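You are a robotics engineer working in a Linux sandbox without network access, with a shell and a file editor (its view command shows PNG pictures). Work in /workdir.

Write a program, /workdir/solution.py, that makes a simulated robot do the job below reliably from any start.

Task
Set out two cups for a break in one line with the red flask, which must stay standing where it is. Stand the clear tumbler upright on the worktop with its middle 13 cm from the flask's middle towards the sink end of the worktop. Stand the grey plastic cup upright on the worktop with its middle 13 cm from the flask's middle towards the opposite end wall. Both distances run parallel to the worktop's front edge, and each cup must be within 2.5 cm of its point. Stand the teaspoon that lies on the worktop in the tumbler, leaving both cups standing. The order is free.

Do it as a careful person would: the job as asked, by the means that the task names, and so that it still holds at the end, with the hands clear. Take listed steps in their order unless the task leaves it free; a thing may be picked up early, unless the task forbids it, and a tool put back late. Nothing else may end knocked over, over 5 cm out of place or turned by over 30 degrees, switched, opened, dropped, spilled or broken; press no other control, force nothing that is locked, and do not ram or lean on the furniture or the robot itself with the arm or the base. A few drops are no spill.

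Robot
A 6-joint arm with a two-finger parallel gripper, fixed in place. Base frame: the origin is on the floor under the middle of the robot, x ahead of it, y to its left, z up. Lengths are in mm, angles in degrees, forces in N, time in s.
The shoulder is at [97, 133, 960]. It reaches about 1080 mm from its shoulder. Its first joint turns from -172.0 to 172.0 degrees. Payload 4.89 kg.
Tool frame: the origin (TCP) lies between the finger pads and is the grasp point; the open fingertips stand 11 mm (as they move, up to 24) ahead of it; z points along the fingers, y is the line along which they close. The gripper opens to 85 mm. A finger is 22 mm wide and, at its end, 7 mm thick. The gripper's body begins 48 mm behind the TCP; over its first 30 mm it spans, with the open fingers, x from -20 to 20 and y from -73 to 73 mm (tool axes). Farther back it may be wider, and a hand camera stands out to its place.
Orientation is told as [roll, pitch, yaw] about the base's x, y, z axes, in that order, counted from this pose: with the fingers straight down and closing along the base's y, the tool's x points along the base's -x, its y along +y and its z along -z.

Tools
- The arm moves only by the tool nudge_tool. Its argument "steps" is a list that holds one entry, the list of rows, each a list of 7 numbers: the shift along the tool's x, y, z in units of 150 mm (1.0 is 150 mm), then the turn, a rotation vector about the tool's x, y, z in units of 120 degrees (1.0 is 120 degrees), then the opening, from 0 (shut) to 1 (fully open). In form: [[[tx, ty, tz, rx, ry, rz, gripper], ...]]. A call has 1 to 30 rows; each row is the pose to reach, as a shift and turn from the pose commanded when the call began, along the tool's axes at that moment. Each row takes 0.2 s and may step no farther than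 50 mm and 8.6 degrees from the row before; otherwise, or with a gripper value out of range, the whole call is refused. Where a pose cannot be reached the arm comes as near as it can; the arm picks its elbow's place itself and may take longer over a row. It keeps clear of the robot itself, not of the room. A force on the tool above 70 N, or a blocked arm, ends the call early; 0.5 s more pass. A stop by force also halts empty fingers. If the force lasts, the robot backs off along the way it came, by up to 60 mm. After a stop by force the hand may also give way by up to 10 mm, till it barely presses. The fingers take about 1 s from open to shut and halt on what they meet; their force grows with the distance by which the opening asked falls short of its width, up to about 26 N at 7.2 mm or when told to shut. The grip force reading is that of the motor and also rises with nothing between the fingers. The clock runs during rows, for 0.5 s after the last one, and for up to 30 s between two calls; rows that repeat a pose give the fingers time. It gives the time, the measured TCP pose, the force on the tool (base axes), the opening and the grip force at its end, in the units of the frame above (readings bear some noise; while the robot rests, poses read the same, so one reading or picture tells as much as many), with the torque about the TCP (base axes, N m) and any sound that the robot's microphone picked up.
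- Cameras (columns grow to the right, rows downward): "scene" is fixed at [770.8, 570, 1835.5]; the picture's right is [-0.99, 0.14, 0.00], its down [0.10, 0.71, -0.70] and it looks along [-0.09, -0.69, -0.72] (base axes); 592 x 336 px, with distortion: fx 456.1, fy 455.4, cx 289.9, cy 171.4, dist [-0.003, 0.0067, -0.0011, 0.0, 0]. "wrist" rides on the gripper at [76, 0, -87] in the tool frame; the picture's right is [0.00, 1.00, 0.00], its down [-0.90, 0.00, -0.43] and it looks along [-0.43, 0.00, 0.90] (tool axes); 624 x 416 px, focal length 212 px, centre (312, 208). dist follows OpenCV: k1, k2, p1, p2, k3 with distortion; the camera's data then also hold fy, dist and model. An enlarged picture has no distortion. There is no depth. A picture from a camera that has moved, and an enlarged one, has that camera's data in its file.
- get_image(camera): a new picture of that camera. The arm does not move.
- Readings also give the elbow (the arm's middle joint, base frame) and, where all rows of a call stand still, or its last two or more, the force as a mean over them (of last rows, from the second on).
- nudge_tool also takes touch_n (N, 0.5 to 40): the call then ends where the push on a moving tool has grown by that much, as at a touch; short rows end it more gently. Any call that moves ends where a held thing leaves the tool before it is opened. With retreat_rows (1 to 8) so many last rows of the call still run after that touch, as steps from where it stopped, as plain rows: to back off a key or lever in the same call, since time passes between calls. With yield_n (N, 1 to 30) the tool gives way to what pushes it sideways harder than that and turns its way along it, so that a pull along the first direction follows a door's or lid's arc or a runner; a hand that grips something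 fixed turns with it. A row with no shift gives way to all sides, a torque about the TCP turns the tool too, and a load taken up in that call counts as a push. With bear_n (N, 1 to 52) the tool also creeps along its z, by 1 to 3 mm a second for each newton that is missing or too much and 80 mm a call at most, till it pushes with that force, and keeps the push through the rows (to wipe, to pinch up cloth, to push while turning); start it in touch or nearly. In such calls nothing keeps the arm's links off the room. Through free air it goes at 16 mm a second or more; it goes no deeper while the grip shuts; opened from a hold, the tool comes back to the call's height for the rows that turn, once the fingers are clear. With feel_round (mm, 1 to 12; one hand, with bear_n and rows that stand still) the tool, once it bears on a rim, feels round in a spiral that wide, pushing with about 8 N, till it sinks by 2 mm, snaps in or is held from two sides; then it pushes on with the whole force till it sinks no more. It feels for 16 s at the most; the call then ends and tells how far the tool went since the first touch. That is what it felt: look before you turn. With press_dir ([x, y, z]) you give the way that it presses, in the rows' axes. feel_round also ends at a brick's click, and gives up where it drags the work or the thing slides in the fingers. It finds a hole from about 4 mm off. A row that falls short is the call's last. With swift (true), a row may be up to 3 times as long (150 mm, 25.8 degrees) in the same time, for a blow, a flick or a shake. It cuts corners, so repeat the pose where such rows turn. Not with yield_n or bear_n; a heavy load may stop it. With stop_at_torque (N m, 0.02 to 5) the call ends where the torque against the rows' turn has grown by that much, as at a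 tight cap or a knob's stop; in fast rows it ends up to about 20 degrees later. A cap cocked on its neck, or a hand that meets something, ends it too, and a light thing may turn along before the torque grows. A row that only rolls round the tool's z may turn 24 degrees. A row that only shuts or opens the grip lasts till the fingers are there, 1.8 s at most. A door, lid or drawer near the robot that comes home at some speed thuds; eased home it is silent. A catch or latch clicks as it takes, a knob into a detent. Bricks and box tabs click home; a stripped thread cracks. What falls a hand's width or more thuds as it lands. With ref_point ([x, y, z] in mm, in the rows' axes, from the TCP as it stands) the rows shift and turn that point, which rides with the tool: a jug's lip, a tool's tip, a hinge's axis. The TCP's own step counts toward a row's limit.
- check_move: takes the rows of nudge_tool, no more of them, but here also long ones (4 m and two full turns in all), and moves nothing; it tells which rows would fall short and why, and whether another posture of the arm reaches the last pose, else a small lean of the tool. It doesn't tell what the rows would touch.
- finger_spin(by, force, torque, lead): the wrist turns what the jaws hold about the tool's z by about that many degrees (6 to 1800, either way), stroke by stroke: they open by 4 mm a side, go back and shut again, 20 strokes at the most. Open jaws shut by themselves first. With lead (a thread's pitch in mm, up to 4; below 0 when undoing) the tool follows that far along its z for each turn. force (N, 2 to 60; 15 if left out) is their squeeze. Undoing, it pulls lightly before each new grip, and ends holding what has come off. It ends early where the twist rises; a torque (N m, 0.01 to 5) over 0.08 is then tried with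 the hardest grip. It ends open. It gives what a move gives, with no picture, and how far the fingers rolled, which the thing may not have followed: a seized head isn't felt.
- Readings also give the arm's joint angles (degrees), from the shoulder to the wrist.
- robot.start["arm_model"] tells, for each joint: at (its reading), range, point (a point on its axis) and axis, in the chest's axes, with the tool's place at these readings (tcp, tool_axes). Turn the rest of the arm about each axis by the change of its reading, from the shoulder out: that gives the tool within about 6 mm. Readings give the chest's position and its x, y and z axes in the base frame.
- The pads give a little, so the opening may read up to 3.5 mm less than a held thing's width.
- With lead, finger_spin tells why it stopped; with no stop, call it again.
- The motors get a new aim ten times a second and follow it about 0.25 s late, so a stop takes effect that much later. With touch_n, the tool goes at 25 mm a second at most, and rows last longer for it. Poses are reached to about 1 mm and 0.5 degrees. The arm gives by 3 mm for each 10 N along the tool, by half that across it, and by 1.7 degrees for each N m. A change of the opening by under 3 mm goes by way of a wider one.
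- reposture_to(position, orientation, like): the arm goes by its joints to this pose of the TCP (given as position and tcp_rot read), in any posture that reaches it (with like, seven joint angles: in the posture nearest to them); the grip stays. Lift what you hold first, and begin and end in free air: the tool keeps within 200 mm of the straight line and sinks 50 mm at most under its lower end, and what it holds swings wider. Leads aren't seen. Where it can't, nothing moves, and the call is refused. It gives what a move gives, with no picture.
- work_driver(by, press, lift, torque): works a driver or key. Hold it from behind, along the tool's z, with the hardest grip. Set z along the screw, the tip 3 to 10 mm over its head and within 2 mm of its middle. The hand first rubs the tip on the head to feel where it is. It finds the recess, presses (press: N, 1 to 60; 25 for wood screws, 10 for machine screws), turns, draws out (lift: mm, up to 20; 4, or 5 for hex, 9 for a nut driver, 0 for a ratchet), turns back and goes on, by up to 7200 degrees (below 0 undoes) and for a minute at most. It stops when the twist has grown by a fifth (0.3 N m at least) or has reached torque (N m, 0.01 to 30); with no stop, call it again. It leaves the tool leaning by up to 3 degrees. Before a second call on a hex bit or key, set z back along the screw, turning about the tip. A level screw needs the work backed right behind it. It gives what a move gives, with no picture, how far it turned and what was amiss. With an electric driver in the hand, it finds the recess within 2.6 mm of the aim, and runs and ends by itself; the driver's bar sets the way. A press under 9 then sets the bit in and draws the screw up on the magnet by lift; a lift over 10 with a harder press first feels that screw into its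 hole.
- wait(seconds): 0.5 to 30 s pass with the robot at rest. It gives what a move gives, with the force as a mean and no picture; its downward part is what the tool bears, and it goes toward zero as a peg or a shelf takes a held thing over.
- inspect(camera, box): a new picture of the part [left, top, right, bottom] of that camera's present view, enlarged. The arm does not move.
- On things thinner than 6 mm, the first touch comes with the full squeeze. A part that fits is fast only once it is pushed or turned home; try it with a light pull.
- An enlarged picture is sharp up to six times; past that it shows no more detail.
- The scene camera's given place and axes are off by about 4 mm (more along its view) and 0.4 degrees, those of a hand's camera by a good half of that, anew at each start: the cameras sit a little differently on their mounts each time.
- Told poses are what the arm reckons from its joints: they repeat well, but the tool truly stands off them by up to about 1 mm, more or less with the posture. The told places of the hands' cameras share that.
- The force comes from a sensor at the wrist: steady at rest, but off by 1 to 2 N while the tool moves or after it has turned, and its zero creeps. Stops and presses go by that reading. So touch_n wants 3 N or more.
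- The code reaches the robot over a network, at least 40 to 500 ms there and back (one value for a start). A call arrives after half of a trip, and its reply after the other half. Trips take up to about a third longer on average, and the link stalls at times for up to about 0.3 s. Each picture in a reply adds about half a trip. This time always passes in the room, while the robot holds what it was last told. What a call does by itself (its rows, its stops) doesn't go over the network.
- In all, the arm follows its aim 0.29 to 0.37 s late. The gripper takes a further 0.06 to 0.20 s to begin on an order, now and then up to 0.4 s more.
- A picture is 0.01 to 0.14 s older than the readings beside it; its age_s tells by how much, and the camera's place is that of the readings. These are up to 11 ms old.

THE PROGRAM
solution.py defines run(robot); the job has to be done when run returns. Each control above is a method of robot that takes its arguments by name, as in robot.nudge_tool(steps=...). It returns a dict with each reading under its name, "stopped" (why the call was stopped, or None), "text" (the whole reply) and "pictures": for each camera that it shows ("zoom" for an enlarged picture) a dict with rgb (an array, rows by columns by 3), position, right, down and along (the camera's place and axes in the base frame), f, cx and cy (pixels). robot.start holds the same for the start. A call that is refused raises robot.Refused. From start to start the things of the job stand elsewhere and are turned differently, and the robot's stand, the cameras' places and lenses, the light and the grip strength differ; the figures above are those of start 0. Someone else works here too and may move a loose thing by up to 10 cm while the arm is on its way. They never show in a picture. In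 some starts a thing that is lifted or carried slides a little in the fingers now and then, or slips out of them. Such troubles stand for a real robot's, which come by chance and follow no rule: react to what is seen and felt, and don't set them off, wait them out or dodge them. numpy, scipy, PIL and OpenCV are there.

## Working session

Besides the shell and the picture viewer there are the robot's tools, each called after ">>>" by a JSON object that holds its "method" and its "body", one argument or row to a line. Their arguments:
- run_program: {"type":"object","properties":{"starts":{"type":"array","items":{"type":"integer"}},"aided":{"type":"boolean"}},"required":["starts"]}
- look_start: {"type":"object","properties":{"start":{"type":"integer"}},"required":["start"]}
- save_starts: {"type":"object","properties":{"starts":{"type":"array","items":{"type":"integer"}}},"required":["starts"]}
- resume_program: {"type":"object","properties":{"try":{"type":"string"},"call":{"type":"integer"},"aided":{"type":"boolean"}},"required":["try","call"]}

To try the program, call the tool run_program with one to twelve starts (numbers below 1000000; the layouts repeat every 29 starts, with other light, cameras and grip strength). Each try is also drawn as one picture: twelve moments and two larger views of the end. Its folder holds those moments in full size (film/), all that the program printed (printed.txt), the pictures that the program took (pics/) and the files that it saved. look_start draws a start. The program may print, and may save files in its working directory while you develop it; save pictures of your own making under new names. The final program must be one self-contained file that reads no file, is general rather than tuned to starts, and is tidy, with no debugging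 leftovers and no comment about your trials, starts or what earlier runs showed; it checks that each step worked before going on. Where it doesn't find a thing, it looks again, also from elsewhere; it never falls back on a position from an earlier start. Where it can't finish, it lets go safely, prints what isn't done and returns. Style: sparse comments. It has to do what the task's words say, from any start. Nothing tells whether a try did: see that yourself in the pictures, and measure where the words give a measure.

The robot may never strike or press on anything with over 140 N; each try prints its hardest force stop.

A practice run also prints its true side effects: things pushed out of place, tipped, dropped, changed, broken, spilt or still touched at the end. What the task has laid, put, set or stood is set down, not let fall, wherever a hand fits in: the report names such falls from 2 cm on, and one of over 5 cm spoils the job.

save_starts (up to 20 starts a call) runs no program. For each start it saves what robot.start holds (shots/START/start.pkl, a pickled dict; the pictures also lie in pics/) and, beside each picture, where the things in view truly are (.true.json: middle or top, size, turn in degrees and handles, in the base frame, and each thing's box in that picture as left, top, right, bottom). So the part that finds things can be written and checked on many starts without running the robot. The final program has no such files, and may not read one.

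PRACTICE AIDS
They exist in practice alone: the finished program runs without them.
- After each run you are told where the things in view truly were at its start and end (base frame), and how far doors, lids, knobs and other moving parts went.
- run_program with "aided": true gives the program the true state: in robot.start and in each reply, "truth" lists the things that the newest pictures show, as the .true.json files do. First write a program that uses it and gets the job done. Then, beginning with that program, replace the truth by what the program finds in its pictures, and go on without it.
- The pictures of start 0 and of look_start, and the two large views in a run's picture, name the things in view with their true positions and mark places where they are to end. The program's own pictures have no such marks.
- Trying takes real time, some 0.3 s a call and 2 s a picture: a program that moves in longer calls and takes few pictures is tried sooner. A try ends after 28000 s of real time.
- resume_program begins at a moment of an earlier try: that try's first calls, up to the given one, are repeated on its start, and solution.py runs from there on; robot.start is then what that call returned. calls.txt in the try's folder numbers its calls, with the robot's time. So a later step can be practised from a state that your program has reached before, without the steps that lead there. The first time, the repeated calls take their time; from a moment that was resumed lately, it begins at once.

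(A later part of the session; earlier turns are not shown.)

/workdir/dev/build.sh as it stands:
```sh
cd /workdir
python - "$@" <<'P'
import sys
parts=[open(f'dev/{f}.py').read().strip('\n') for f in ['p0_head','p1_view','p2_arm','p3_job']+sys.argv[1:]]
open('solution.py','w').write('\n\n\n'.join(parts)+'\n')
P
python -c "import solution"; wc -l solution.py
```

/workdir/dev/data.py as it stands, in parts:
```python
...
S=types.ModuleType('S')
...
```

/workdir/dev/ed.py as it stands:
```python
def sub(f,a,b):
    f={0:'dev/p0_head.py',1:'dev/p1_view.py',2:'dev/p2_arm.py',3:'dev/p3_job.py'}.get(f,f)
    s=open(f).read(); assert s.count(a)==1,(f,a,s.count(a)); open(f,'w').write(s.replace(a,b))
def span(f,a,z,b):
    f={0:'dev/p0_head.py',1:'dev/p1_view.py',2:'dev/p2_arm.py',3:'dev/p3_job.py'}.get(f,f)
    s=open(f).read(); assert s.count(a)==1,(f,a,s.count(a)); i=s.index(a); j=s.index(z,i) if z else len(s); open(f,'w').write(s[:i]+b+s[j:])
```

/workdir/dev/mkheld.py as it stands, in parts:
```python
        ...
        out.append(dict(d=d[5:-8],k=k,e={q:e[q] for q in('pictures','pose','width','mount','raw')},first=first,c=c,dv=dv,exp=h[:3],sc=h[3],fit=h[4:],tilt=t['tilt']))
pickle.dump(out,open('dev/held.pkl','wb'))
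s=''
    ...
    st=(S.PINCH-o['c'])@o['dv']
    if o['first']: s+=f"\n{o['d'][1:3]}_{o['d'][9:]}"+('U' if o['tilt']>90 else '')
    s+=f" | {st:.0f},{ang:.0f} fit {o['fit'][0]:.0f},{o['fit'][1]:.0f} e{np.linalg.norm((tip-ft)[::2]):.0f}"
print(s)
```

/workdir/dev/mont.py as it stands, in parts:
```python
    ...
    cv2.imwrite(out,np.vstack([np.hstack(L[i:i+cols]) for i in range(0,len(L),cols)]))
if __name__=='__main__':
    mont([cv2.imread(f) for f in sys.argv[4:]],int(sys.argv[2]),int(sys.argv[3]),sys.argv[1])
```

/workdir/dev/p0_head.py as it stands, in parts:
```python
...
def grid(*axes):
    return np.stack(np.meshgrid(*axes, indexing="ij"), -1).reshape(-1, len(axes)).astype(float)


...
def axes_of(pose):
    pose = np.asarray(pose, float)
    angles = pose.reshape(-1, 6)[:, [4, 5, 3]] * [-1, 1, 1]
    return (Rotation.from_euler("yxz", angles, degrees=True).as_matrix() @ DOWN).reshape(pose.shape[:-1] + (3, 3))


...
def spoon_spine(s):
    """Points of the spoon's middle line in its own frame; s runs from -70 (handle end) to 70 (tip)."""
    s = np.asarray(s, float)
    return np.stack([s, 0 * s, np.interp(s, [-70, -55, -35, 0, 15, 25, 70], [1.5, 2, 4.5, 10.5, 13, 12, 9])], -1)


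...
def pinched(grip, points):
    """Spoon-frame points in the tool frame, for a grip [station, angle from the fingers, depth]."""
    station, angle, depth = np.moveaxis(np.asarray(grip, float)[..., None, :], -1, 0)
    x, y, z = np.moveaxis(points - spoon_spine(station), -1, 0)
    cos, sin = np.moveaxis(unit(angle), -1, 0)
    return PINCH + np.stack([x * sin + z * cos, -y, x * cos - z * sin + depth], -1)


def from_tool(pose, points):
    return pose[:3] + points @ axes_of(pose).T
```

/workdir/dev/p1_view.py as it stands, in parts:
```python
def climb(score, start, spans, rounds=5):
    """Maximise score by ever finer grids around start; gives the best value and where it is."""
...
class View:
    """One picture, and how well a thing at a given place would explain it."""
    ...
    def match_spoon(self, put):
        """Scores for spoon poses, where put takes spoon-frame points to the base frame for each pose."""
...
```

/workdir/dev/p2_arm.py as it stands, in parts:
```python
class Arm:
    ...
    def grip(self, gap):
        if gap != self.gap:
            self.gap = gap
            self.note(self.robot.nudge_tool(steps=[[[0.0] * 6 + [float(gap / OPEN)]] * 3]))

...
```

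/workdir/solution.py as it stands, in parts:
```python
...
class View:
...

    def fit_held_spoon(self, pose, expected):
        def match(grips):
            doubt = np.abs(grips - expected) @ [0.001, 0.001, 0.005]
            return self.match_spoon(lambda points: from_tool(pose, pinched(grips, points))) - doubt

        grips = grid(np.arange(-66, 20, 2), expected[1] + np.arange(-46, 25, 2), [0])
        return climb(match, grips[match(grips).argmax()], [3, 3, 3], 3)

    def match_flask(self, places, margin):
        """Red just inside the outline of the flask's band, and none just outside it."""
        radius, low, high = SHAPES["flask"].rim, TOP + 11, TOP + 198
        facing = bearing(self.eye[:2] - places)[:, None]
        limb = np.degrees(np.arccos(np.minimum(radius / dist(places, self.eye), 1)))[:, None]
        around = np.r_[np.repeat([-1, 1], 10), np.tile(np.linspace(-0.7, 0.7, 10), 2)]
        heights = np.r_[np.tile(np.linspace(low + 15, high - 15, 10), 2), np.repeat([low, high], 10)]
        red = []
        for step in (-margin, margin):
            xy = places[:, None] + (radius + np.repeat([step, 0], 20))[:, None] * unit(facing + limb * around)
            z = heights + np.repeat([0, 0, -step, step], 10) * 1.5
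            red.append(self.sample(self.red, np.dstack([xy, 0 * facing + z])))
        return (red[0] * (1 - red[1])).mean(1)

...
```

```bash
cd /workdir && cat dev/p3_job.py
```

```text
class World:
    """What the cameras have shown of the worktop and the things on it."""

    def __init__(self, robot, arm):
        self.robot, self.arm = robot, arm
        self.places, self.doubted, self.rack, self.spoon_leans = {}, {}, None, None
        self.frame, self.origin = unit([90, 0]), arm.pose[:2] + [400, 0]
        self.calibrate = partial(View(robot.start["pictures"]["wrist"]).mount_error, arm.pose)
        self.overviews, self.pad_edges, self.mount_error = [], [], np.zeros(3)

    def look(self, camera="wrist", reply=None):
        view = View((reply or self.robot.get_image(camera=camera))["pictures"][camera])
        if camera == "wrist":
            if self.arm.width > OPEN - 1 and len(self.pad_edges) < 8:
                self.pad_edges.append(edge_field(view.gray, 0.7, 0.05, thin=True))
                self.mount_error = self.calibrate(np.mean(self.pad_edges, 0))[1]
            view.eye += axes_of(self.arm.pose) @ self.mount_error
        view.clear = view.past(self.arm.balls())
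        view.clear_worktop = view.past(self.balls(without=["tumbler", "spoon"]))
        return view

    def find_front(self, views):
        """Set the frame on the front edge: towards the sink (left, facing the worktop) and towards the wall."""
        flask = self.places["flask"]

        def match(lines):
            return sum(view.match_front(lines, flask) for view in views)

        lines = grid(bearing(flask - self.arm.base[:2]) + np.arange(-60, 60), np.arange(60, DEPTH, 7))
        score, (inward, distance) = climb(match, lines[match(lines).argmax()], [1, 7], 3)
        self.frame, self.origin = unit([inward + 90, inward]), flask - distance * unit(inward)
        return score > 0.9

    def depth(self, points):
        return (points[..., :2] - self.origin) @ self.frame[1]

    def find_rack(self):
        for view in self.overviews[-3:]:
            view.clear = view.past(self.balls() + [0, 0, 0, 14])
        corners = self.origin + grid(np.arange(-750, -SPACING - 40, 10), np.arange(20, 200, 15)) @ self.frame
        scores = sum(view.match_rack(corners, self.frame) for view in self.overviews[-10:])
        if scores.max() > 0.25:
            self.rack = corners[scores.argmax()] + RACK[:2] * [-0.5, 0.5] @ self.frame

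    def from_rack(self, points):
        if self.rack is None:
            return np.full(points.shape[:-1], 999.0)
        beside = np.abs((points[..., :2] - self.rack) @ self.frame.T) - RACK[:2] / 2
        return outside(outside(beside[..., 0], beside[..., 1]), points[..., 2] - TOP - RACK[2])

    def on_worktop(self, points):
        within = (np.abs(self.depth(points) - DEPTH / 2) < DEPTH / 2) & (dist(points, self.arm.base) < 1200)
        return within & (self.from_rack(points * [1, 1, 0]) > -25)

    def under_tumbler(self, spoon):
        spine = lying(spoon, spoon_spine(np.arange(-70, 71, 10)))
        return "tumbler" in self.places and dist(spine, self.places["tumbler"]).min() < 25

    def goal(self, name):
        return self.places["flask"] + (SPACING if name == "tumbler" else -SPACING) * self.frame[0]

    def posts(self, without=(), finished=False):
        """Upright cylinders [x, y, radius, top] round the things, as they stand now or with the cups set out."""
        posts = []
        for name, place in self.places.items():
            if name == "spoon" and name not in without:
                points = lying(place, SPOON_BALLS[:, :3])
                posts += [[x, y, radius, TOP + 14] for (x, y, _), radius in zip(points, SPOON_BALLS[:, 3])]
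            elif name not in without:
                x, y = self.goal(name) if finished and name in CUPS else place
                posts.append([x, y, SHAPES[name].rim, TOP + SHAPES[name].height])
        if self.spoon_leans is not None and "spoon" not in without:
            handle = standing([*self.places["tumbler"], self.spoon_leans], spoon_spine([-65, -40]))
            posts += [[x, y, 10, z + 6] for x, y, z in handle]
        return np.reshape(posts, (-1, 4))

    def left_behind(self, name):
        """The posts that stay where they are when the named thing is carried off."""
        return self.posts(without=[name] + ["spoon"] * (name == "tumbler" and self.spoon_leans is not None))

    def balls(self, without=()):
        stacks = [[x, y, z, radius] for x, y, radius, top in self.posts(without) for z in np.arange(TOP + 12, top, 25)]
        return np.reshape(stacks, (-1, 4))

    def spots(self):
        """Points on the stretch of worktop that the things and their goals span."""
        known = [place[:2] for place in self.places.values()] + [self.goal(name) for name in CUPS]
        along = (known - self.origin) @ self.frame[0]
        offsets = grid(np.arange(along.min() + 30, along.max() - 30, 30), np.arange(65, 480, 30))
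        return self.origin + offsets @ self.frame

    @staticmethod
    def consensus(place, per_view, views, benefit):
        """The mean of the two best scores near a place, and the mean place, in which close views count most."""
        def agreeing(seen):
            same = [(score, other) for score, other in seen if dist(other, place) < 20]
            return [(0.0, place)] + [fit for fit in same if (np.abs(wrap(fit[1] - place)) < 20).all()]

        fits = [best_of(agreeing(seen)) for seen in per_view]
        scores = np.array([score for score, _ in fits])
        ranges = np.linalg.norm([view.eye - [*place[:2], TOP] for view in views], axis=1)
        shift = np.average([wrap(other - place) for _, other in fits], 0, ((scores + 1e-3) / ranges) ** 5)
        return np.sort([*scores, benefit])[-2:].mean(), place + shift

    def weigh(self, sightings, views, leniency=0.0):
        """Take each thing to be where the views agree best; gives the names of those not found."""
        missing = []
        for name, per_view in sightings.items():
            good = GOOD_MATCH[name]
            places = [place for _, place in sum(per_view, []) if name != "spoon" or not self.under_tumbler(place)]
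            score, place = best_of(self.consensus(place, per_view, views, good - 0.15) for place in places)
            if score > good - leniency:
                self.places[name] = place
            else:
                missing.append(name)
        if "spoon" not in missing:
            self.spoon_leans = None
        elif "tumbler" not in missing and (leniency or self.spoon_leans is not None):
            score, place = best_of(view.fit_standing_spoon(self.places["tumbler"]) for view in views)
            if score > 0.6 - leniency:
                self.spoon_leans = place[2]
                self.places.pop("spoon", None)
                missing.remove("spoon")
        return missing

    def glance(self, target):
        """Measure the target from close by, and notice if anything in view has been moved."""
        view = self.look()
        for name, place in self.places.items():
            score, fitted = view.fit(name, place)
            if score < GOOD_MATCH[name] + 0.15:
                other, elsewhere = best_of(view.search(name, place, 140, self.on_worktop))
                if other > max(score, GOOD_MATCH[name]) + (0 if name == target else 0.15):
                    self.places[name] = elsewhere
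                    continue
            if name == target and score > GOOD_MATCH[name] - 0.05:
                self.places[name] = fitted
            elif name == target:
                self.doubt(name)

    def doubt(self, name):
        """Break off over a thing that does not show from close by, unless overviews have since confirmed it."""
        if name not in self.doubted or dist(self.doubted[name], self.places[name]) > 12:
            self.doubted[name] = self.places[name]
            raise Setback(f"the {name} is not where it was seen")


class Job:
    """Looks, takes the next step that the worktop's state calls for, and looks again."""

    def __init__(self, robot):
        self.robot = robot
        self.arm = Arm(robot)
        self.world = World(robot, self.arm)
        self.plan = Planner(self.arm, self.world)
        self.hold = None

    def go(self, pose):
        self.arm.move(*self.plan.route(pose, self.world.posts()))

    def get_bearings(self):
        """Find the flask and the worktop's front edge, looking round from above if need be."""
        arm, world = self.arm, self.world
        views = [world.look(camera, self.robot.start) for camera in ("scene", "wrist")]
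        ahead = bearing(arm.pose[:2] - arm.base[:2])
        for turn in (0, -35, -70, 0, 35, 70, None):
            score, flask = best_of(view.find_flask(arm.base, 1200) for view in views)
            if score > 0.4:
                world.places["flask"] = flask
                if world.find_front(views) or turn is None:
                    return views
                ahead = bearing(flask - arm.base[:2])
            if turn is not None:
                spot = arm.base[:2] + 560 * unit(ahead + turn)
                lookout = np.array([*spot, OVERVIEW, ahead + turn, 15, 0])
                if not world.places:
                    arm.move(shifted(arm.pose, up=OVERVIEW - arm.pose[2]), speed=5, touch=5)
                self.go(lookout)
                views += [world.look("scene"), world.look()]
        raise Setback("the flask is nowhere to be seen")

    def survey(self, least=1):
        """Look from above, and from more and more places until everything is found."""
        world, views = self.world, []
        sightings = {name: [] for name in GOOD_MATCH}
        known = np.array([place[:2] for place in world.places.values()] + [world.origin] * (len(world.places) == 1))
        spots = [(known.min(0) + known.max(0)) / 2 + 25 * world.frame[1], *(world.origin + SEARCH_SPOTS @ world.frame)]
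        last_seen = dict(world.places)
        while spots:
            self.go(self.plan.viewpoint(spots.pop(0)))
            self.arm.grip(OPEN)
            views.append(world.look())
            world.overviews.append(copy(views[-1]))
            world.find_rack()
            for name, per_view in sightings.items():
                per_view.append(views[-1].search(name, world.origin + 250 * world.frame[1], 680, world.on_worktop))
            missing = world.weigh(sightings, views)
            if not missing and len(views) >= least:
                break
            spots[:0] = next(([last_seen.pop(name)] for name in missing if name in last_seen), [])
        else:
            for name in world.weigh(sightings, views, leniency=0.07):
                world.places.pop(name, None)
                if name in ("spoon", "tumbler"):
                    world.spoon_leans = None
        world.find_rack()
        return views

    def approach(self, name, choose, over):
        """Close in on a thing until it shows where it was expected; gives the grasp pose and the plan's rest."""
        for rise in (60, 0, 0, 0, 0):
            before = self.world.places[name]
            cost, grasp, *rest = choose()
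            if np.isinf(cost):
                raise Setback(f"there is no room to take the {name}")
            self.go(self.plan.hover(over(grasp), rise))
            self.world.glance(name)
            change = self.world.places[name] - before
            turn = wrap(change[2:]).sum()
            if not rise and np.linalg.norm(change[:2]) < 5 and abs(turn) < 4:
                reach = grasp[:2] - before[:2]
                grasp[:2] = before[:2] + change[:2] + np.linalg.norm(reach) * unit(bearing(reach) + turn)
                grasp[3] += turn
                return grasp, *rest
        raise Setback(f"the {name} does not stay in one place")

    def carry(self, pose):
        name, _, load = self.hold
        posts = self.world.left_behind(name)
        try:
            stops = self.plan.route(pose, posts, load, level=name in CUPS)
        except Setback:
            stops = self.plan.route(pose, posts, load)
        self.arm.move(*stops, speed=25)

    def release(self):
        name, self.hold = self.hold.name, None
        self.arm.grip(OPEN if name in CUPS else SPOON_GAP)
        self.arm.move((self.plan.over_cup if name in CUPS else self.plan.over_spoon)(self.arm.pose), speed=12)

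    def set_down(self, pose):
        self.carry(shifted(pose, up=CARRY) if self.hold.name in CUPS else self.plan.over_spoon(pose))
        # A thing that has slid in the fingers meets the worktop early or late, so the touch decides.
        self.arm.follow([shifted(pose, up=12)], speed=4, touch=4)
        if not self.arm.follow([shifted(pose, up=-32)], speed=1.6, touch=4):
            raise Setback(f"the {self.hold.name} did not meet the worktop")
        self.release()

    def move_cup(self, name, goal):
        arm, world, plan = self.arm, self.world, self.plan
        aim, = self.approach(name, partial(plan.cup_move, name, goal), plan.over_cup)
        for aside in (0, 2.5, -2.5):
            grasp = np.r_[from_tool(aim, [0, aside, 0]), aim[3:]]
            arm.move(plan.over_cup(grasp), speed=12)
            if not arm.follow([grasp], speed=4, touch=5):
                break
        else:
            raise Setback(f"the fingers do not pass the {name}")
        arm.seize(2 * SHAPES[name].rim - 14)
        if abs(arm.width - 2 * SHAPES[name].rim) > 5:
            arm.grip(OPEN)
            arm.move(plan.over_cup(grasp), speed=12)
            raise Setback(f"the fingers did not close on the {name}")
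        self.hold = Hold(name, grasp, np.c_[grid([0], [0], [0, -35, -65]) @ axes_of(grasp), [42] * 3])
        arm.move(shifted(grasp, up=CARRY), speed=12)
        self.set_down(plan.cup_stances(name, goal, [grasp[4]], world.left_behind(name))[0][0])
        world.places[name] = goal

    def take_spoon(self, choose):
        """Pick the spoon up in the style that choose gives; passes on the style and the rest of that choice."""
        arm, world, plan = self.arm, self.world, self.plan

        def with_pose():
            cost, style, *rest = choose()
            return cost, plan.spoon_grasps(world.places["spoon"], style[None])[0], style, *rest

        arm.grip(SPOON_GAP)
        grasp, style, *rest = self.approach("spoon", with_pose, plan.over_spoon)
        place = world.places["spoon"]
        arm.move(plan.over_spoon(grasp), shifted(grasp, up=8), speed=5, touch=6)
        if not arm.follow([shifted(grasp, up=-8)], speed=1.2, touch=4):
            raise Setback("the fingertips did not find the worktop")
        narrow, wide = (plan.spoon_grasps(place, style[None], gap)[0, 2] for gap in (16, SPOON_GAP))
        grasp[2] = arm.pose[2] + 0.3 + narrow - wide
        arm.move(grasp)
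        arm.seize(0)
        if not arm.holds() or arm.width > 14:
            arm.grip(SPOON_GAP)
            raise Setback("the fingers did not close on the spoon's handle")
        load = (lying(place, SPOON_BALLS[:, :3]) - grasp[:3]) @ axes_of(grasp)
        self.hold = Hold("spoon", grasp, np.c_[load * [1, 0, 1], SPOON_BALLS[:, 3]])
        arm.move(plan.over_spoon(grasp), speed=12)
        return style, *rest

    def shift_spoon(self):
        style, place = self.take_spoon(self.plan.spoon_shift)
        self.set_down(self.plan.spoon_grasps(place, style[None])[0])
        self.world.places["spoon"] = place

    def see_grip(self, grip):
        """How the spoon sits in the fingers now, and the view that shows it."""
        view = self.world.look()
        score, seen = view.fit_held_spoon(self.arm.pose, grip)
        grip = seen if score > 0.33 else grip
        self.hold.load[:, :3] = pinched(grip, SPOON_BALLS[:, :3])
        return grip, view

    def stand_spoon(self):
        arm, world, plan = self.arm, self.world, self.plan
        style, = self.take_spoon(lambda: plan.spoon_pick(world.places["spoon"], world.posts(without=["spoon"])))
        grip, _ = self.see_grip(plan.grip_of(style))
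        for _ in range(4):
            cost, pose = plan.spoon_stance(grip)
            if np.isinf(cost):
                raise Setback("the spoon cannot be stood from this grip")
            self.carry(shifted(pose, up=105))
            bowl = self.hold.load[-1].copy()
            grip, view = self.see_grip(grip)
            if view.lacks("tumbler", world.places["tumbler"]):
                world.doubt("tumbler")
            if np.linalg.norm(self.hold.load[-1] - bowl) > 13:
                continue
            if not arm.follow([shifted(pose, up=14)], speed=5, touch=3.5):
                arm.follow([shifted(pose, up=-8)], speed=1.2, touch=3)
            if arm.pose[2] < pose[2] + 30:
                break
            arm.move(shifted(pose, up=105), speed=12)
            grip, _ = self.see_grip(grip)
        else:
            raise Setback("the spoon does not go into the tumbler")
        self.hold = None
        arm.grip(SPOON_GAP)
        del world.places["spoon"]
        world.spoon_leans = pose[3] + 180
        arm.move(plan.clear_of_spoon(arm.pose), speed=12)

    def recover(self):
        """Put back whatever is still held, and lift the hand clear."""
        arm = self.arm
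        if self.hold and arm.holds():
            try:
                self.set_down(self.hold.origin)
            except (Setback, self.robot.Refused):
                if self.hold and arm.holds():
                    arm.follow([shifted(arm.pose, up=TOP - arm.pose[2])], speed=2.5, touch=4)
                    self.release()
        if self.hold and self.hold.name in CUPS:
            self.world.places[self.hold.name] = arm.pose[:2]
            arm.grip(OPEN)
        self.hold = None
        ways = np.array([shifted(arm.pose, up=45 - back, back=back) for back in (0, 15, 30, 45)])
        arm.follow([ways[self.plan.room(ways, arm.gap, self.world.posts()).argmax()]], speed=5, touch=8)

    def astray(self, limit):
        places = self.world.places
        return [name for name in CUPS if name in places and dist(places[name], self.world.goal(name)) > limit]

    def next_step(self):
        world, plan = self.world, self.plan
        astray, spoon = self.astray(TOLERANCE / 2), world.places.get("spoon")
        blocked = [world.goal(name) for name in astray]
        if spoon is not None:
            picking = plan.spoon_pick(spoon, world.posts(without=["spoon"], finished=True))[0]
            spine = lying(spoon, SPOON_BALLS[:, :3])
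            if any(dist(spine, world.goal(name)).min() < SHAPES[name].rim + 22 for name in astray):
                picking = np.inf
            if picking > 40 and plan.spoon_shift()[0] + 25 < picking:
                return self.shift_spoon
            if np.isfinite(picking) and "tumbler" in world.places and not astray:
                return self.stand_spoon
            if np.isinf(picking) and np.isfinite(plan.spoon_shift(without=CUPS)[0]):
                blocked.append(spoon)
        costs = {name: plan.cup_move(name, world.goal(name))[0] for name in astray}
        if np.isfinite(min(costs.values(), default=np.inf)):
            name = min(costs, key=costs.get)
            return partial(self.move_cup, name, world.goal(name))
        return self.clearing_step(blocked) if blocked else None

    def clearing_step(self, blocked):
        """A step that puts a cup aside, the nearer to one of the blocked places the better."""
        places = self.world.places
        cups = [(min(dist(places[name], place) for place in blocked), name) for name in CUPS if name in places]
        for distance, name in sorted(cups):
            spot = self.plan.parking(name) if distance < 200 else None
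            if spot is not None:
                return partial(self.move_cup, name, spot)
        return None

    def undone(self):
        if "flask" not in self.world.places:
            return ["the flask was not found, so nothing could be set out beside it"]
        left = [f"the {name} was not found standing" for name in CUPS if name not in self.world.places]
        left += [f"the {name} is not at its point" for name in self.astray(TOLERANCE)]
        return left + ["the teaspoon was not seen standing in the tumbler"] * (self.world.spoon_leans is None)

    def work(self):
        setbacks = 0
        for steps_left in range(MOST_STEPS, -3, -1):
            try:
                if setbacks:
                    self.recover()
                if "flask" in self.world.places:
                    self.survey(least=min(setbacks, 4))
                else:
                    self.world.find_front(self.get_bearings() + self.survey(least=2))
                step = self.next_step() if steps_left > 0 and "flask" in self.world.places else None
                if step is None:
                    return
                step()
                setbacks = 0
            except (Setback, self.robot.Refused) as trouble:
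                print(f"Setback: {trouble}")
                setbacks += 1


def run(robot):
    job = Job(robot)
    job.work()
    undone = job.undone()
    print("Not done: " + "; ".join(undone) if undone else "Both cups are set out, with the teaspoon in the tumbler.")
```

```bash
cd /workdir && export OMP_NUM_THREADS=1 OPENBLAS_NUM_THREADS=1 && cat dev/data.py; PYTHONPATH=dev python dev/mkheld.py
```

```text
import pickle,glob,json,numpy as np,sys,os
sys.path.insert(0,'.')
import types
S=types.ModuleType('S')
exec(compile('\n\n'.join(open(f'dev/{f}.py').read() for f in ('p0_head','p1_view','p2_arm','p3_job') if os.path.exists(f'dev/{f}.py')),'S','exec'),S.__dict__)
np.set_printoptions(precision=2,suppress=True,linewidth=200)
NAMES={'tumbler':'tumbler','plastic cup':'cup','vacuum flask':'flask','teaspoon':'spoon'}
class R: start=pickle.load(open('shots/0/start.pkl','rb'))
arm=S.Arm(R)
def view(e,cam,off=0):
    v=S.View(e['pictures'][cam]); v.eye+=off
    if e['pose'] is not None:
        h=arm.hand_balls(e['width']); h[:,:3]=e['pose'][:3]+h[:,:3]@S.axes_of(e['pose']).T
        _,c,r=arm.links(e['pose'][None]); v.clear=v.past(np.r_[h,np.c_[c[0],r]])
        v.clear_worktop=v.past(np.reshape([[*e['raw'][n]['centre'][:2],z,S.SHAPES[n].rim] for n in ('flask','cup') if n in e['raw'] for z in np.arange(S.TOP+12,S.TOP+S.SHAPES[n].height,25)],(-1,4)))
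    v.hide=lambda b:setattr(v,'clear',v.past(b))
    return v
def entries(pat,tags):
    import re
    for d in sorted(glob.glob(pat)):
        if not os.path.exists(d+'/log.pkl'): continue
        for k,e in enumerate(pickle.load(open(d+'/log.pkl','rb'))):
            for cam in e['pictures']:
                if re.search(tags,e['tag']+' '+cam): yield d[5:],k,e,camTraceback (most recent call last):
  File "/workdir/dev/mkheld.py", line 1, in <module>
    from data import *
  File "/workdir/dev/data.py", line 5, in <module>
    exec(compile('\n\n'.join(open(f'dev/{f}.py').read() for f in ('p0_head','p1_view','p2_arm','p3_job') if os.path.exists(f'dev/{f}.py')),'S','exec'),S.__dict__)
    ~~~~^^^^^^^^^^^^^^^^^^^^^^^^^^^^^^^^^^^^^^^^^^^^^^^^^^^^^^^^^^^^^^^^^^^^^^^^^^^^^^^^^^^^^^^^^^^^^^^^^^^^^^^^^^^^^^^^^^^^^^^^^^^^^^^^^^^^^^^^^^^^^^^^^^^^^^^^^^
  File "S", line 10, in <module>
ModuleNotFoundError: No module named 'cv2'
```

```bash
cd /workdir && echo "PP=$PYTHONPATH"; export OMP_NUM_THREADS=1 OPENBLAS_NUM_THREADS=1; python dev/mkheld.py
```

```text
07_31 | -32,62 fit -30,58 e3 | -29,59 fit -26,58 e3
07_32 | -35,78 fit -35,73 e3 | -35,78 fit -36,67 e14
07_33 | -31,62 fit -29,60 e5
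07_33 | -34,86 fit -36,86 e3 | -34,83 fit -39,49 e63
07_34 | -29,62 fit -28,63 e6
07_34U | -37,70 fit -36,64 e5 | -35,65 fit -34,62 e5
07_35 | -32,62 fit -29,62 e5 | -32,62 fit -31,61 e1
07_37 | -34,70 fit -33,66 e1 | -34,70 fit -31,72 e6
07_39 | -29,62 fit -29,59 e1 | -29,62 fit -42,37 e40
07_43 | -38,62 fit -16,76 e36 | -39,60 fit -9,55 e30
07_44 | -29,62 fit -29,61 e2
07_44 | -33,62 fit -34,60 e1
07_46 | -29,62 fit -27,62 e6
07_46 | -30,62 fit -27,61 e6 | -30,60 fit -29,57 e2
07_47 | -34,78 fit -33,75 e1 | -33,78 fit -33,76 e2
08_30 | -18,70 fit -19,69 e2 | -19,70 fit -17,74 e5
08_32 | -17,70 fit -17,68 e1 | -17,70 fit -18,70 e2
08_33 | -17,70 fit -15,72 e5 | -16,70 fit -16,74 e8
08_34 | -15,70 fit -15,73 e6 | -11,68 fit -12,68 e4
08_41 | -13,70 fit -13,60 e14 | -14,68 fit -21,48 e30 | -14,66 fit -16,50 e27
08_44 | -15,70 fit -15,73 e5 | -13,70 fit -16,70 e3
08_46 | -16,70 fit -18,63 e9 | -16,70 fit -15,74 e3
08_7 | -16,70 fit -17,60 e16 | -16,68 fit -19,55 e22
09_41 | -13,70 fit -13,62 e8 | -14,67 fit -16,53 e24 | -13,66 fit -18,50 e28
09_58 | -15,70 fit -13,72 e2 | -12,69 fit -11,70 e1
09_59 | -9,70 fit -11,71 e4
09_59 | -6,70 fit -7,74 e4
09_59 | -12,70 fit -14,68 e4 | -11,68 fit -12,56 e18 | -11,69 fit -12,58 e17
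09_60 | -17,70 fit -15,74 e6 | -16,70 fit -14,75 e7
09_61 | -14,70 fit -12,73 e6 | -14,70 fit -14,72 e5
09_62 | -13,70 fit -13,59 e17 | -12,67 fit -21,46 e32 | -13,66 fit -20,38 e40
09_63 | -14,70 fit -13,72 e4 | -16,70 fit -14,70 e3
09_64 | -15,70 fit -13,74 e7 | -9,68 fit -10,68 e2
09_65 | -16,78 fit -16,78 e1 | -17,77 fit -18,77 e3
09_66 | -17,70 fit -17,70 e5 | -18,69 fit -17,71 e8
09_67 | -14,70 fit -13,70 e1 | -14,71 fit -14,73 e5
09_68 | -14,70 fit -11,70 e4
09_68U | -15,70 fit -13,63 e15
09_68U | -21,70 fit -20,63 e10 | -22,67 fit -29,41 e42 | -22,67 fit -23,54 e19 | -21,67 fit -22,50 e26
10_59 | -15,70 fit -17,71 e4
10_59 | -15,70 fit -15,73 e4 | -12,68 fit -12,72 e3
10_60 | -17,70 fit -16,72 e3 | -17,70 fit -18,72 e4
10_69 | -16,70 fit -16,72 e4 | -16,71 fit -16,73 e2
10_70 | -15,71 fit -11,70 e7 | -14,65 fit -28,50 e29
10_71 | -14,70 fit -13,72 e4 | -13,70 fit -14,72 e4
10_72 | -16,70 fit -13,74 e8 | -16,70 fit -17,70 e2
10_73 | -15,70 fit -18,67 e4 | -18,71 fit -19,68 e3
10_74 | -15,70 fit -15,72 e4 | -15,69 fit -16,72 e6
10_75 | -16,70 fit -16,70 e3 | -17,69 fit -16,71 e6
10_76 | -15,70 fit -14,72 e3 | -15,70 fit -15,71 e3
10_88 | -15,70 fit -15,73 e5
10_88 | -16,70 fit -18,58 e19 | -16,68 fit -29,47 e35 | -16,67 fit -28,46 e36
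10_92 | -16,70 fit -21,56 e23 | -15,69 fit -15,75 e5 | -16,69 fit -16,75 e6
11_58 | -24,70 fit -21,71 e4 | -21,69 fit -21,72 e7
11_58 | -14,62 fit -13,57 e6 | -10,60 fit -9,65 e6
11_61 | -15,85 fit -14,88 e3 | -16,85 fit -16,88 e3
11_61 | -15,85 fit -15,88 e4 | -16,85 fit -17,86 e2
11_62 | -13,70 fit -11,75 e5 | -12,70 fit -13,74 e4
11_62 | -16,70 fit -14,73 e5 | -15,69 fit -16,71 e6
11_66 | -19,78 fit -18,82 e5 | -20,78 fit -19,82 e4
11_66 | -18,78 fit -16,83 e4 | -18,78 fit -18,82 e4
```

```bash
cd /workdir && export OMP_NUM_THREADS=1 OPENBLAS_NUM_THREADS=1; cat > dev/ev15.py <<'E'
from data import *
from scipy.spatial.transform import Rotation
H=[o for o in pickle.load(open('dev/held.pkl','rb')) if o['d'][:3]>='008']
for o in H:
    e=o['e']; v=S.View(e['pictures']['wrist']); v.eye+=S.axes_of(e['pose'])@e['mount']; o['v']=v
def fit(v,pose,expected,w,rolls,arange):
    best=(-9,None,None)
    for roll in rolls:
        R=Rotation.from_euler('x',roll,degrees=True).as_matrix()
        def match(grips):
            doubt=np.abs(grips-expected)@w+abs(roll)*0.001
            def put(points):
                mid=S.spoon_spine(expected[0])
                return S.from_tool(pose,S.pinched(grips,(points-mid)@R.T+mid))
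            return v.match_spoon(put)-doubt
        grips=S.grid(np.arange(-66,20,2),expected[1]+arange,[0])
        s,g=S.climb(match,grips[match(grips).argmax()],[3,3 if len(arange)>1 else 0,3],3)
        if s>best[0]: best=(s,g,roll)
    return best
def trial(name,w,rolls,arange,chain=True,show=False):
    errs=[];txt=''
    for o in H:
        if o['first']: grip=o['exp'].copy(); g0=grip.copy(); txt+=f"\n{o['d'][1:3]}_{o['d'][9:]}"
        exp=grip if chain else np.array([grip[0],g0[1],grip[2]])
        s,g,r=fit(o['v'],o['e']['pose'],exp,w,rolls,arange)
        if s>0.33: grip=g
        tip=o['c']+70*o['dv']; ft=S.pinched(grip,np.array([[70,0,7.]]))[0]
        errs.append(np.linalg.norm((tip-ft)[::2])); txt+=f" | {s:.2f} r{r} {grip[0]:.0f},{grip[1]:.0f},{grip[2]:.0f} e{errs[-1]:.0f} y{tip[1]:.0f}"
    errs=np.array(errs); print(name,'med %.1f p90 %.1f max %.1f n>13: %d/%d'%(np.median(errs),np.percentile(errs,90),errs.max(),(errs>13).sum(),len(errs)))
    if show: print(txt)
if __name__=='__main__':
    trial('v2',[.001,.001,.005],[0],np.arange(-46,25,2))
    trial('w.005',[.001,.005,.005],[0],np.arange(-46,25,2))
    trial('w.01',[.001,.01,.005],[0],np.arange(-46,25,2))
    trial('w.02',[.002,.02,.01],[0],np.arange(-46,25,2))
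    trial('fixed',[.001,.0,.005],[0],np.array([0]),show=True)
    trial('roll',[.001,.003,.005],[0,-15,15,-30,30,-45,45],np.arange(-30,21,2),show=True)
E
time python dev/ev15.py
```

```text
v2 med 4.7 p90 24.1 max 41.5 n>13: 20/94
w.005 med 4.1 p90 19.5 max 32.9 n>13: 18/94
w.01 med 3.4 p90 12.4 max 27.5 n>13: 9/94
w.02 med 2.6 p90 5.0 max 9.9 n>13: 0/94
fixed med 2.4 p90 4.8 max 5.6 n>13: 0/94

08_30 | 0.70 r0 -18,70,-2 e3 y0 | 0.72 r0 -19,70,-2 e4 y0
08_32 | 0.61 r0 -13,70,0 e4 y0 | 0.70 r0 -17,70,-0 e2 y0
08_33 | 0.67 r0 -15,70,-2 e3 y1 | 0.73 r0 -18,70,-2 e3 y0
08_34 | 0.78 r0 -16,70,0 e2 y1 | 0.69 r0 -12,70,-1 e4 y1
08_41 | 0.51 r0 -12,70,1 e1 y-4 | 0.27 r0 -12,70,1 e2 y-3 | 0.32 r0 -12,70,1 e5 y-4
08_44 | 0.68 r0 -16,70,-2 e2 y1 | 0.61 r0 -16,70,2 e4 y1
08_46 | 0.55 r0 -17,70,2 e2 y1 | 0.70 r0 -17,70,3 e2 y1
08_7 | 0.45 r0 -13,70,4 e4 y-3 | 0.40 r0 -15,70,4 e2 y-3
09_41 | 0.50 r0 -12,70,1 e0 y-3 | 0.25 r0 -12,70,1 e4 y-4 | 0.28 r0 -12,70,1 e4 y-3
09_58 | 0.77 r0 -13,70,-1 e2 y-0 | 0.68 r0 -11,70,2 e1 y0
09_59 | 0.72 r0 -11,70,-3 e2 y-0
09_59 | 0.68 r0 -8,70,-0 e1 y-0
09_59 | 0.53 r0 -13,70,2 e3 y4 | 0.40 r0 -13,70,2 e3 y4 | 0.32 r0 -13,70,2 e2 y3
09_60 | 0.69 r0 -16,70,-4 e4 y-0 | 0.50 r0 -16,70,-2 e3 y0
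09_61 | 0.76 r0 -13,70,0 e2 y1 | 0.62 r0 -14,70,0 e1 y0
09_62 | 0.55 r0 -11,70,5 e5 y-3 | 0.26 r0 -11,70,5 e1 y-4 | 0.36 r0 -12,70,5 e1 y-3
09_63 | 0.82 r0 -13,70,0 e1 y0 | 0.69 r0 -14,70,-0 e2 y-0
09_64 | 0.80 r0 -13,70,-0 e2 y-1 | 0.62 r0 -10,70,-2 e5 y-1
09_65 | 0.73 r0 -16,78,0 e0 y0 | 0.73 r0 -18,78,3 e2 y1
09_66 | 0.73 r0 -17,70,-4 e5 y-0 | 0.62 r0 -17,70,-3 e5 y-1
09_67 | 0.66 r0 -13,70,-0 e1 y1 | 0.76 r0 -14,70,0 e1 y1
09_68 | 0.61 r0 -11,70,4 e4 y-4
09_68 | 0.48 r0 -12,70,5 e6 y-0
09_68 | 0.69 r0 -17,70,5 e6 y-1 | 0.49 r0 -18,70,5 e2 y-0 | 0.56 r0 -17,70,5 e3 y-0 | 0.49 r0 -17,70,5 e3 y-0
10_59 | 0.71 r0 -17,70,-0 e2 y2
10_59 | 0.70 r0 -16,70,-1 e2 y1 | 0.65 r0 -13,70,0 e3 y-1
10_60 | 0.70 r0 -17,70,-3 e4 y1 | 0.69 r0 -19,70,-4 e5 y0
10_69 | 0.73 r0 -16,70,-2 e4 y1 | 0.63 r0 -17,70,-0 e1 y1
10_70 | 0.23 r0 -13,70,0 e4 y16 | 0.13 r0 -13,70,0 e3 y8
10_71 | 0.63 r0 -14,70,-2 e2 y-2 | 0.80 r0 -15,70,-2 e3 y-1
10_72 | 0.64 r0 -18,70,2 e2 y-0 | 0.65 r0 -17,70,-1 e2 y1
10_73 | 0.57 r0 -16,70,1 e2 y-1 | 0.71 r0 -18,70,1 e1 y-2
10_74 | 0.90 r0 -16,70,-0 e1 y1 | 0.82 r0 -17,70,-3 e5 y1
10_75 | 0.73 r0 -16,70,-2 e3 y0 | 0.75 r0 -16,70,-3 e5 y-0
10_76 | 0.84 r0 -14,70,-1 e1 y1 | 0.75 r0 -16,70,-2 e2 y1
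10_88 | 0.76 r0 -15,70,-0 e1 y1
10_88 | 0.36 r0 -17,70,1 e1 y-4 | 0.36 r0 -16,70,5 e2 y-3 | 0.34 r0 -16,70,5 e2 y-3
10_92 | 0.31 r0 -13,70,0 e3 y-1 | 0.63 r0 -17,70,-3 e5 y-2 | 0.68 r0 -18,70,-3 e6 y-2
11_58 | 0.73 r0 -21,70,-0 e4 y1 | 0.70 r0 -21,70,-1 e5 y1
11_58 | 0.44 r0 -12,62,1 e2 y-1 | 0.67 r0 -10,62,2 e3 y0
11_61 | 0.78 r0 -15,85,-3 e2 y0 | 0.78 r0 -16,85,-3 e1 y1
11_61 | 0.75 r0 -15,85,-3 e3 y1 | 0.79 r0 -17,85,-3 e2 y1
11_62 | 0.63 r0 -14,70,0 e1 y1 | 0.70 r0 -14,70,-0 e1 y1
11_62 | 0.67 r0 -14,70,-0 e2 y-0 | 0.74 r0 -16,70,-2 e4 y1
11_66 | 0.70 r0 -20,78,1 e2 y1 | 0.68 r0 -20,78,-2 e2 y0
11_66 | 0.69 r0 -17,78,-1 e3 y0 | 0.71 r0 -19,78,-2 e3 y0
roll med 4.8 p90 15.5 max 41.1 n>13: 15/94

08_30 | 0.71 r0 -19,69,-2 e2 y0 | 0.74 r0 -17,74,3 e5 y0
08_32 | 0.65 r0 -17,68,-1 e1 y0 | 0.70 r0 -18,68,-3 e2 y0
08_33 | 0.68 r0 -15,72,-1 e5 y1 | 0.78 r0 -16,73,-2 e8 y0
08_34 | 0.81 r0 -15,73,0 e5 y1 | 0.69 r0 -12,69,-3 e4 y1
08_41 | 0.53 r0 -13,60,-0 e14 y-4 | 0.46 r0 -19,50,1 e27 y-3 | 0.48 r-30 -16,54,3 e21 y-4
08_44 | 0.72 r0 -15,73,0 e5 y1 | 0.64 r15 -15,73,3 e3 y1
08_46 | 0.58 r15 -17,66,1 e6 y1 | 0.74 r0 -15,74,3 e3 y1
08_7 | 0.62 r-15 -18,61,2 e15 y-3 | 0.50 r0 -18,55,2 e22 y-3
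09_41 | 0.56 r0 -13,62,-2 e8 y-3 | 0.49 r-30 -12,62,-1 e7 y-4 | 0.45 r-30 -12,59,-1 e10 y-3
09_58 | 0.82 r-15 -13,71,-0 e3 y-0 | 0.68 r0 -11,70,2 e0 y0
09_59 | 0.72 r0 -11,71,-4 e4 y-0
09_59 | 0.69 r0 -7,74,0 e4 y-0
09_59 | 0.58 r-30 -13,72,-2 e5 y4 | 0.44 r-45 -14,70,-2 e5 y4 | 0.46 r-30 -13,60,1 e13 y3
09_60 | 0.70 r0 -15,74,0 e6 y-0 | 0.54 r-15 -16,72,-1 e5 y0
09_61 | 0.79 r0 -12,73,0 e6 y1 | 0.64 r0 -14,72,-1 e5 y0
09_62 | 0.61 r0 -11,61,3 e16 y-3 | 0.45 r-30 -12,59,3 e15 y-4 | 0.49 r-15 -11,57,4 e18 y-3
09_63 | 0.81 r0 -13,71,-1 e4 y0 | 0.69 r0 -14,70,-1 e3 y-0
09_64 | 0.83 r0 -13,73,-1 e6 y-1 | 0.62 r0 -9,69,-1 e2 y-1
09_65 | 0.73 r0 -16,78,0 e1 y0 | 0.75 r0 -18,77,2 e3 y1
09_66 | 0.73 r0 -17,70,-4 e5 y-0 | 0.65 r0 -17,71,-4 e8 y-1
09_67 | 0.66 r-15 -13,71,-0 e2 y1 | 0.79 r0 -13,76,3 e6 y1
09_68 | 0.64 r15 -12,68,2 e4 y-4
09_68 | 0.59 r0 -13,63,5 e15 y-0
09_68 | 0.74 r0 -20,63,-1 e10 y-1 | 0.58 r0 -29,41,-1 e41 y-0 | 0.61 r0 -23,53,-3 e20 y-0 | 0.65 r0 -22,50,-2 e25 y-0
10_59 | 0.73 r0 -17,71,-1 e4 y2
10_59 | 0.71 r0 -15,72,-0 e4 y1 | 0.66 r0 -12,72,2 e4 y-1
10_60 | 0.71 r0 -16,72,1 e3 y1 | 0.73 r0 -18,72,1 e4 y0
10_69 | 0.74 r0 -16,72,-0 e4 y1 | 0.66 r0 -16,73,4 e2 y1
10_70 | 0.23 r0 -13,70,0 e4 y16 | 0.14 r0 -13,70,0 e3 y8
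10_71 | 0.66 r15 -14,73,-2 e5 y-2 | 0.81 r0 -14,72,-1 e4 y-1
10_72 | 0.63 r0 -13,74,-1 e8 y-0 | 0.66 r-15 -16,74,3 e4 y1
10_73 | 0.61 r0 -18,67,0 e4 y-1 | 0.73 r0 -19,68,0 e3 y-2
10_74 | 0.90 r0 -15,72,0 e4 y1 | 0.84 r0 -16,72,-2 e6 y1
10_75 | 0.73 r0 -16,70,-2 e3 y0 | 0.76 r0 -16,71,-2 e6 y-0
10_76 | 0.84 r0 -14,72,-0 e3 y1 | 0.75 r0 -15,71,-1 e3 y1
10_88 | 0.77 r0 -15,72,0 e4 y1
10_88 | 0.54 r30 -21,62,0 e12 y-4 | 0.41 r0 -18,59,3 e16 y-3 | 0.44 r15 -19,58,2 e15 y-3
10_92 | 0.48 r30 -21,62,0 e12 y-1 | 0.62 r0 -16,71,-2 e6 y-2 | 0.67 r0 -17,71,-2 e6 y-2
11_58 | 0.75 r-15 -21,71,-0 e5 y1 | 0.73 r0 -21,71,-1 e7 y1
11_58 | 0.52 r30 -13,60,-0 e1 y-1 | 0.68 r0 -10,62,0 e5 y0
11_61 | 0.79 r-15 -15,88,-2 e5 y0 | 0.77 r0 -16,86,-3 e2 y1
11_61 | 0.76 r0 -15,87,-0 e3 y1 | 0.77 r0 -17,88,-0 e3 y1
11_62 | 0.67 r0 -11,75,1 e5 y1 | 0.73 r0 -13,74,1 e4 y1
11_62 | 0.69 r0 -14,73,-1 e5 y-0 | 0.74 r0 -16,71,-2 e5 y1
11_66 | 0.75 r0 -18,82,1 e5 y1 | 0.75 r0 -19,82,2 e4 y0
11_66 | 0.71 r0 -16,82,3 e3 y0 | 0.70 r0 -18,82,3 e4 y0
real	0m27.319s
user	0m26.436s
sys	0m0.499s
```

```bash
cd /workdir && export OMP_NUM_THREADS=1 OPENBLAS_NUM_THREADS=1; cat > dev/ev16.py <<'E'
from ev15 import *
import time
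def fit2(v,pose,expected,w,aspan):
    def match(changes):
        def put(points):
            held=S.pinched(expected+changes[:,:3],points)
            held[...,1]+=held[...,0]*np.radians(changes[:,3:])
            return S.from_tool(pose,held)
        return v.match_spoon(put)-np.abs(changes)@w
    changes=S.grid(np.arange(-40,31,2),[0],[-3,0,3],np.arange(-12,12.1,1.5))
    s,c=S.climb(match,changes[match(changes).argmax()],[2,aspan,2,1],2)
    return s,expected+c[:3],c[3]
def trial(name,w,aspan,show=False,data=H):
    errs=[];txt='';sc=[];t=time.time()
    for o in data:
        if o['first']: grip=o['exp'].copy(); txt+=f"\n{o['d'][1:3]}_{o['d'][9:]}"
        s,g,r=fit2(o['v'],o['e']['pose'],grip,w,aspan); sc.append(s)
        if s>0.33: grip=g
        tip=o['c']+70*o['dv']; ft=S.pinched(grip,np.array([[70,0,7.]]))[0]
        errs.append(np.linalg.norm((tip-ft)[::2])); txt+=f" | {s:.2f} k{r:.0f} {grip[0]:.0f},{grip[1]:.0f},{grip[2]:.0f} e{errs[-1]:.0f} y{tip[1]:.0f}"
    errs=np.array(errs); print(name,'med %.1f p90 %.1f max %.1f n>13: %d/%d'%(np.median(errs),np.percentile(errs,90),errs.max(),(errs>13).sum(),len(errs)),'scores',np.sort(sc)[:6],(time.time()-t)/len(errs))
    if show: print(txt)
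trial('skew',[.001,.02,.005,.005],0,True)
trial('skew+a',[.001,.02,.005,.005],3)
E
time python dev/ev16.py
```

```text
skew med 2.6 p90 5.1 max 6.5 n>13: 0/94 scores [0.17 0.23 0.5  0.52 0.53 0.55] 0.04847142544198543

08_30 | 0.70 k0 -18,70,-1 e2 y0 | 0.74 k-0 -19,70,-2 e4 y0
08_32 | 0.63 k0 -13,70,0 e4 y0 | 0.72 k-0 -17,70,-0 e1 y0
08_33 | 0.75 k1 -18,70,-0 e2 y1 | 0.73 k-0 -17,70,-1 e2 y0
08_34 | 0.78 k-0 -16,70,-1 e3 y1 | 0.71 k-0 -12,70,-1 e5 y1
08_41 | 0.67 k-2 -13,70,0 e0 y-4 | 0.61 k-3 -14,70,-1 e4 y-3 | 0.62 k-3 -14,70,1 e5 y-4
08_44 | 0.78 k1 -16,70,0 e1 y1 | 0.73 k1 -16,70,0 e3 y1
08_46 | 0.73 k2 -17,70,-2 e3 y1 | 0.77 k1 -17,70,-1 e2 y1
08_7 | 0.80 k-2 -15,70,-1 e2 y-3 | 0.63 k-3 -16,70,-2 e4 y-3
09_41 | 0.76 k-2 -13,70,0 e1 y-3 | 0.53 k-4 -14,70,0 e4 y-4 | 0.66 k-3 -14,70,1 e5 y-3
09_58 | 0.80 k-1 -15,70,-3 e3 y-0 | 0.69 k-1 -11,70,1 e1 y0
09_59 | 0.73 k-0 -11,70,-3 e2 y-0
09_59 | 0.71 k-1 -7,70,-1 e0 y-0
09_59 | 0.71 k2 -13,70,2 e3 y4 | 0.58 k2 -13,70,2 e3 y4 | 0.59 k2 -13,70,2 e2 y3
09_60 | 0.69 k0 -16,70,-3 e4 y-0 | 0.63 k-1 -18,70,-4 e5 y0
09_61 | 0.76 k0 -13,70,0 e2 y1 | 0.76 k-1 -14,70,-1 e3 y0
09_62 | 0.79 k-2 -13,70,1 e1 y-3 | 0.56 k-3 -13,70,-2 e6 y-4 | 0.55 k-3 -14,70,2 e4 y-3
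09_63 | 0.81 k-0 -13,70,0 e1 y0 | 0.74 k0 -15,70,-1 e2 y-0
09_64 | 0.84 k-1 -14,70,0 e1 y-1 | 0.71 k-1 -10,70,-3 e6 y-1
09_65 | 0.76 k1 -16,78,0 e0 y0 | 0.73 k0 -18,78,2 e2 y1
09_66 | 0.73 k0 -17,70,-4 e5 y-0 | 0.64 k-1 -19,70,-1 e3 y-1
09_67 | 0.76 k-1 -13,70,-1 e2 y1 | 0.77 k-0 -15,70,-1 e2 y1
09_68 | 0.66 k-1 -12,70,3 e3 y-4
09_68 | 0.50 k1 -11,70,5 e6 y-0
09_68 | 0.73 k0 -17,70,6 e6 y-1 | 0.57 k-1 -18,70,6 e2 y-0 | 0.56 k0 -17,70,8 e4 y-0 | 0.62 k-1 -17,70,8 e4 y-0
10_59 | 0.72 k0 -17,70,0 e2 y2
10_59 | 0.79 k-1 -16,70,-0 e2 y1 | 0.70 k-1 -13,70,0 e2 y-1
10_60 | 0.70 k0 -17,70,-3 e4 y1 | 0.72 k-1 -19,70,-1 e3 y0
10_69 | 0.79 k-1 -16,70,-0 e1 y1 | 0.68 k1 -17,70,-2 e2 y1
10_70 | 0.23 k0 -13,70,0 e4 y16 | 0.17 k-1 -13,70,0 e3 y8
10_71 | 0.79 k1 -14,70,-1 e1 y-2 | 0.81 k-0 -15,70,-1 e2 y-1
10_72 | 0.76 k1 -17,70,-4 e5 y-0 | 0.68 k1 -18,70,-2 e3 y1
10_73 | 0.60 k1 -16,70,-0 e2 y-1 | 0.70 k0 -18,70,0 e1 y-2
10_74 | 0.89 k0 -16,70,0 e1 y1 | 0.82 k0 -17,70,-3 e5 y1
10_75 | 0.78 k-0 -16,70,-3 e4 y0 | 0.77 k-0 -16,70,-3 e5 y-0
10_76 | 0.84 k0 -14,70,-1 e2 y1 | 0.81 k1 -16,70,-3 e3 y1
10_88 | 0.78 k-1 -16,70,-2 e3 y1
10_88 | 0.68 k-2 -17,70,-0 e1 y-4 | 0.52 k-2 -18,70,3 e3 y-3 | 0.57 k-2 -16,70,4 e2 y-3
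10_92 | 0.65 k-3 -17,70,0 e1 y-1 | 0.73 k-0 -17,70,-5 e6 y-2 | 0.70 k-1 -18,70,-4 e6 y-2
11_58 | 0.78 k-1 -21,70,0 e4 y1 | 0.79 k-1 -21,70,-0 e4 y1
11_58 | 0.81 k-3 -13,62,-0 e3 y-1 | 0.70 k-1 -9,62,2 e3 y0
11_61 | 0.80 k-0 -15,85,-4 e2 y0 | 0.78 k0 -16,85,-3 e1 y1
11_61 | 0.78 k-0 -15,85,-4 e4 y1 | 0.79 k0 -17,85,-4 e2 y1
11_62 | 0.71 k1 -14,70,-3 e3 y1 | 0.70 k-0 -14,70,-0 e1 y1
11_62 | 0.69 k0 -14,70,-1 e2 y-0 | 0.75 k-0 -16,70,-1 e3 y1
11_66 | 0.74 k1 -18,78,-2 e2 y1 | 0.69 k0 -20,78,-2 e2 y0
11_66 | 0.74 k1 -18,78,-2 e2 y0 | 0.71 k0 -19,78,-2 e3 y0
skew+a med 2.7 p90 5.2 max 8.6 n>13: 0/94 scores [0.17 0.23 0.52 0.52 0.53 0.55] 0.04302731727031951
real	0m11.764s
user	0m11.231s
sys	0m0.689s
```

```bash
cd /workdir && export OMP_NUM_THREADS=1 OPENBLAS_NUM_THREADS=1; PYTHONPATH=dev python - <<'E'
from ed import *
span(1,"    def fit_held_spoon","    def match_flask",'''    def fit_held_spoon(self, pose, expected):
        """The spoon may slide or sit askew; its angle hardly shows from here, so that stays near the expected."""
        def put(changes, points):
            held = pinched(expected + changes[:, :3], points)
            held[..., 1] += held[..., 0] * np.radians(changes[:, 3:])
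            return from_tool(pose, held)

        def match(changes):
            return self.match_spoon(partial(put, changes)) - np.abs(changes) @ [0.001, 0.02, 0.005, 0.005]

        changes = grid(np.arange(-40, 31, 2), [0], [-3, 0, 3], np.arange(-9, 9.1, 1.5))
        score, change = climb(match, changes[match(changes).argmax()], [2, 3, 2, 1], 2)
        return score, expected + change[:3]

''')
E
cat > dev/ev17.py <<'E'
from ev15 import *
errs=[];sc=[]
for o in H:
    if o['first']: grip=o['exp'].copy()
    s,g=o['v'].fit_held_spoon(o['e']['pose'],grip); sc.append(s)
    if s>0.33: grip=g
    tip=o['c']+70*o['dv']; ft=S.pinched(grip,np.array([[70,0,7.]]))[0]
    errs.append(np.linalg.norm((tip-ft)[::2]))
print(np.median(errs),np.max(errs),np.sort(sc)[:6])
E
python dev/ev17.py; bash dev/build.sh; cp solution.py dev/old/solution_v3.py; awk 'length>120' solution.py | head
```

```text
2.6807912908662113 8.580905198146787 [0.17 0.23 0.52 0.52 0.53 0.55]
1148 solution.py
```

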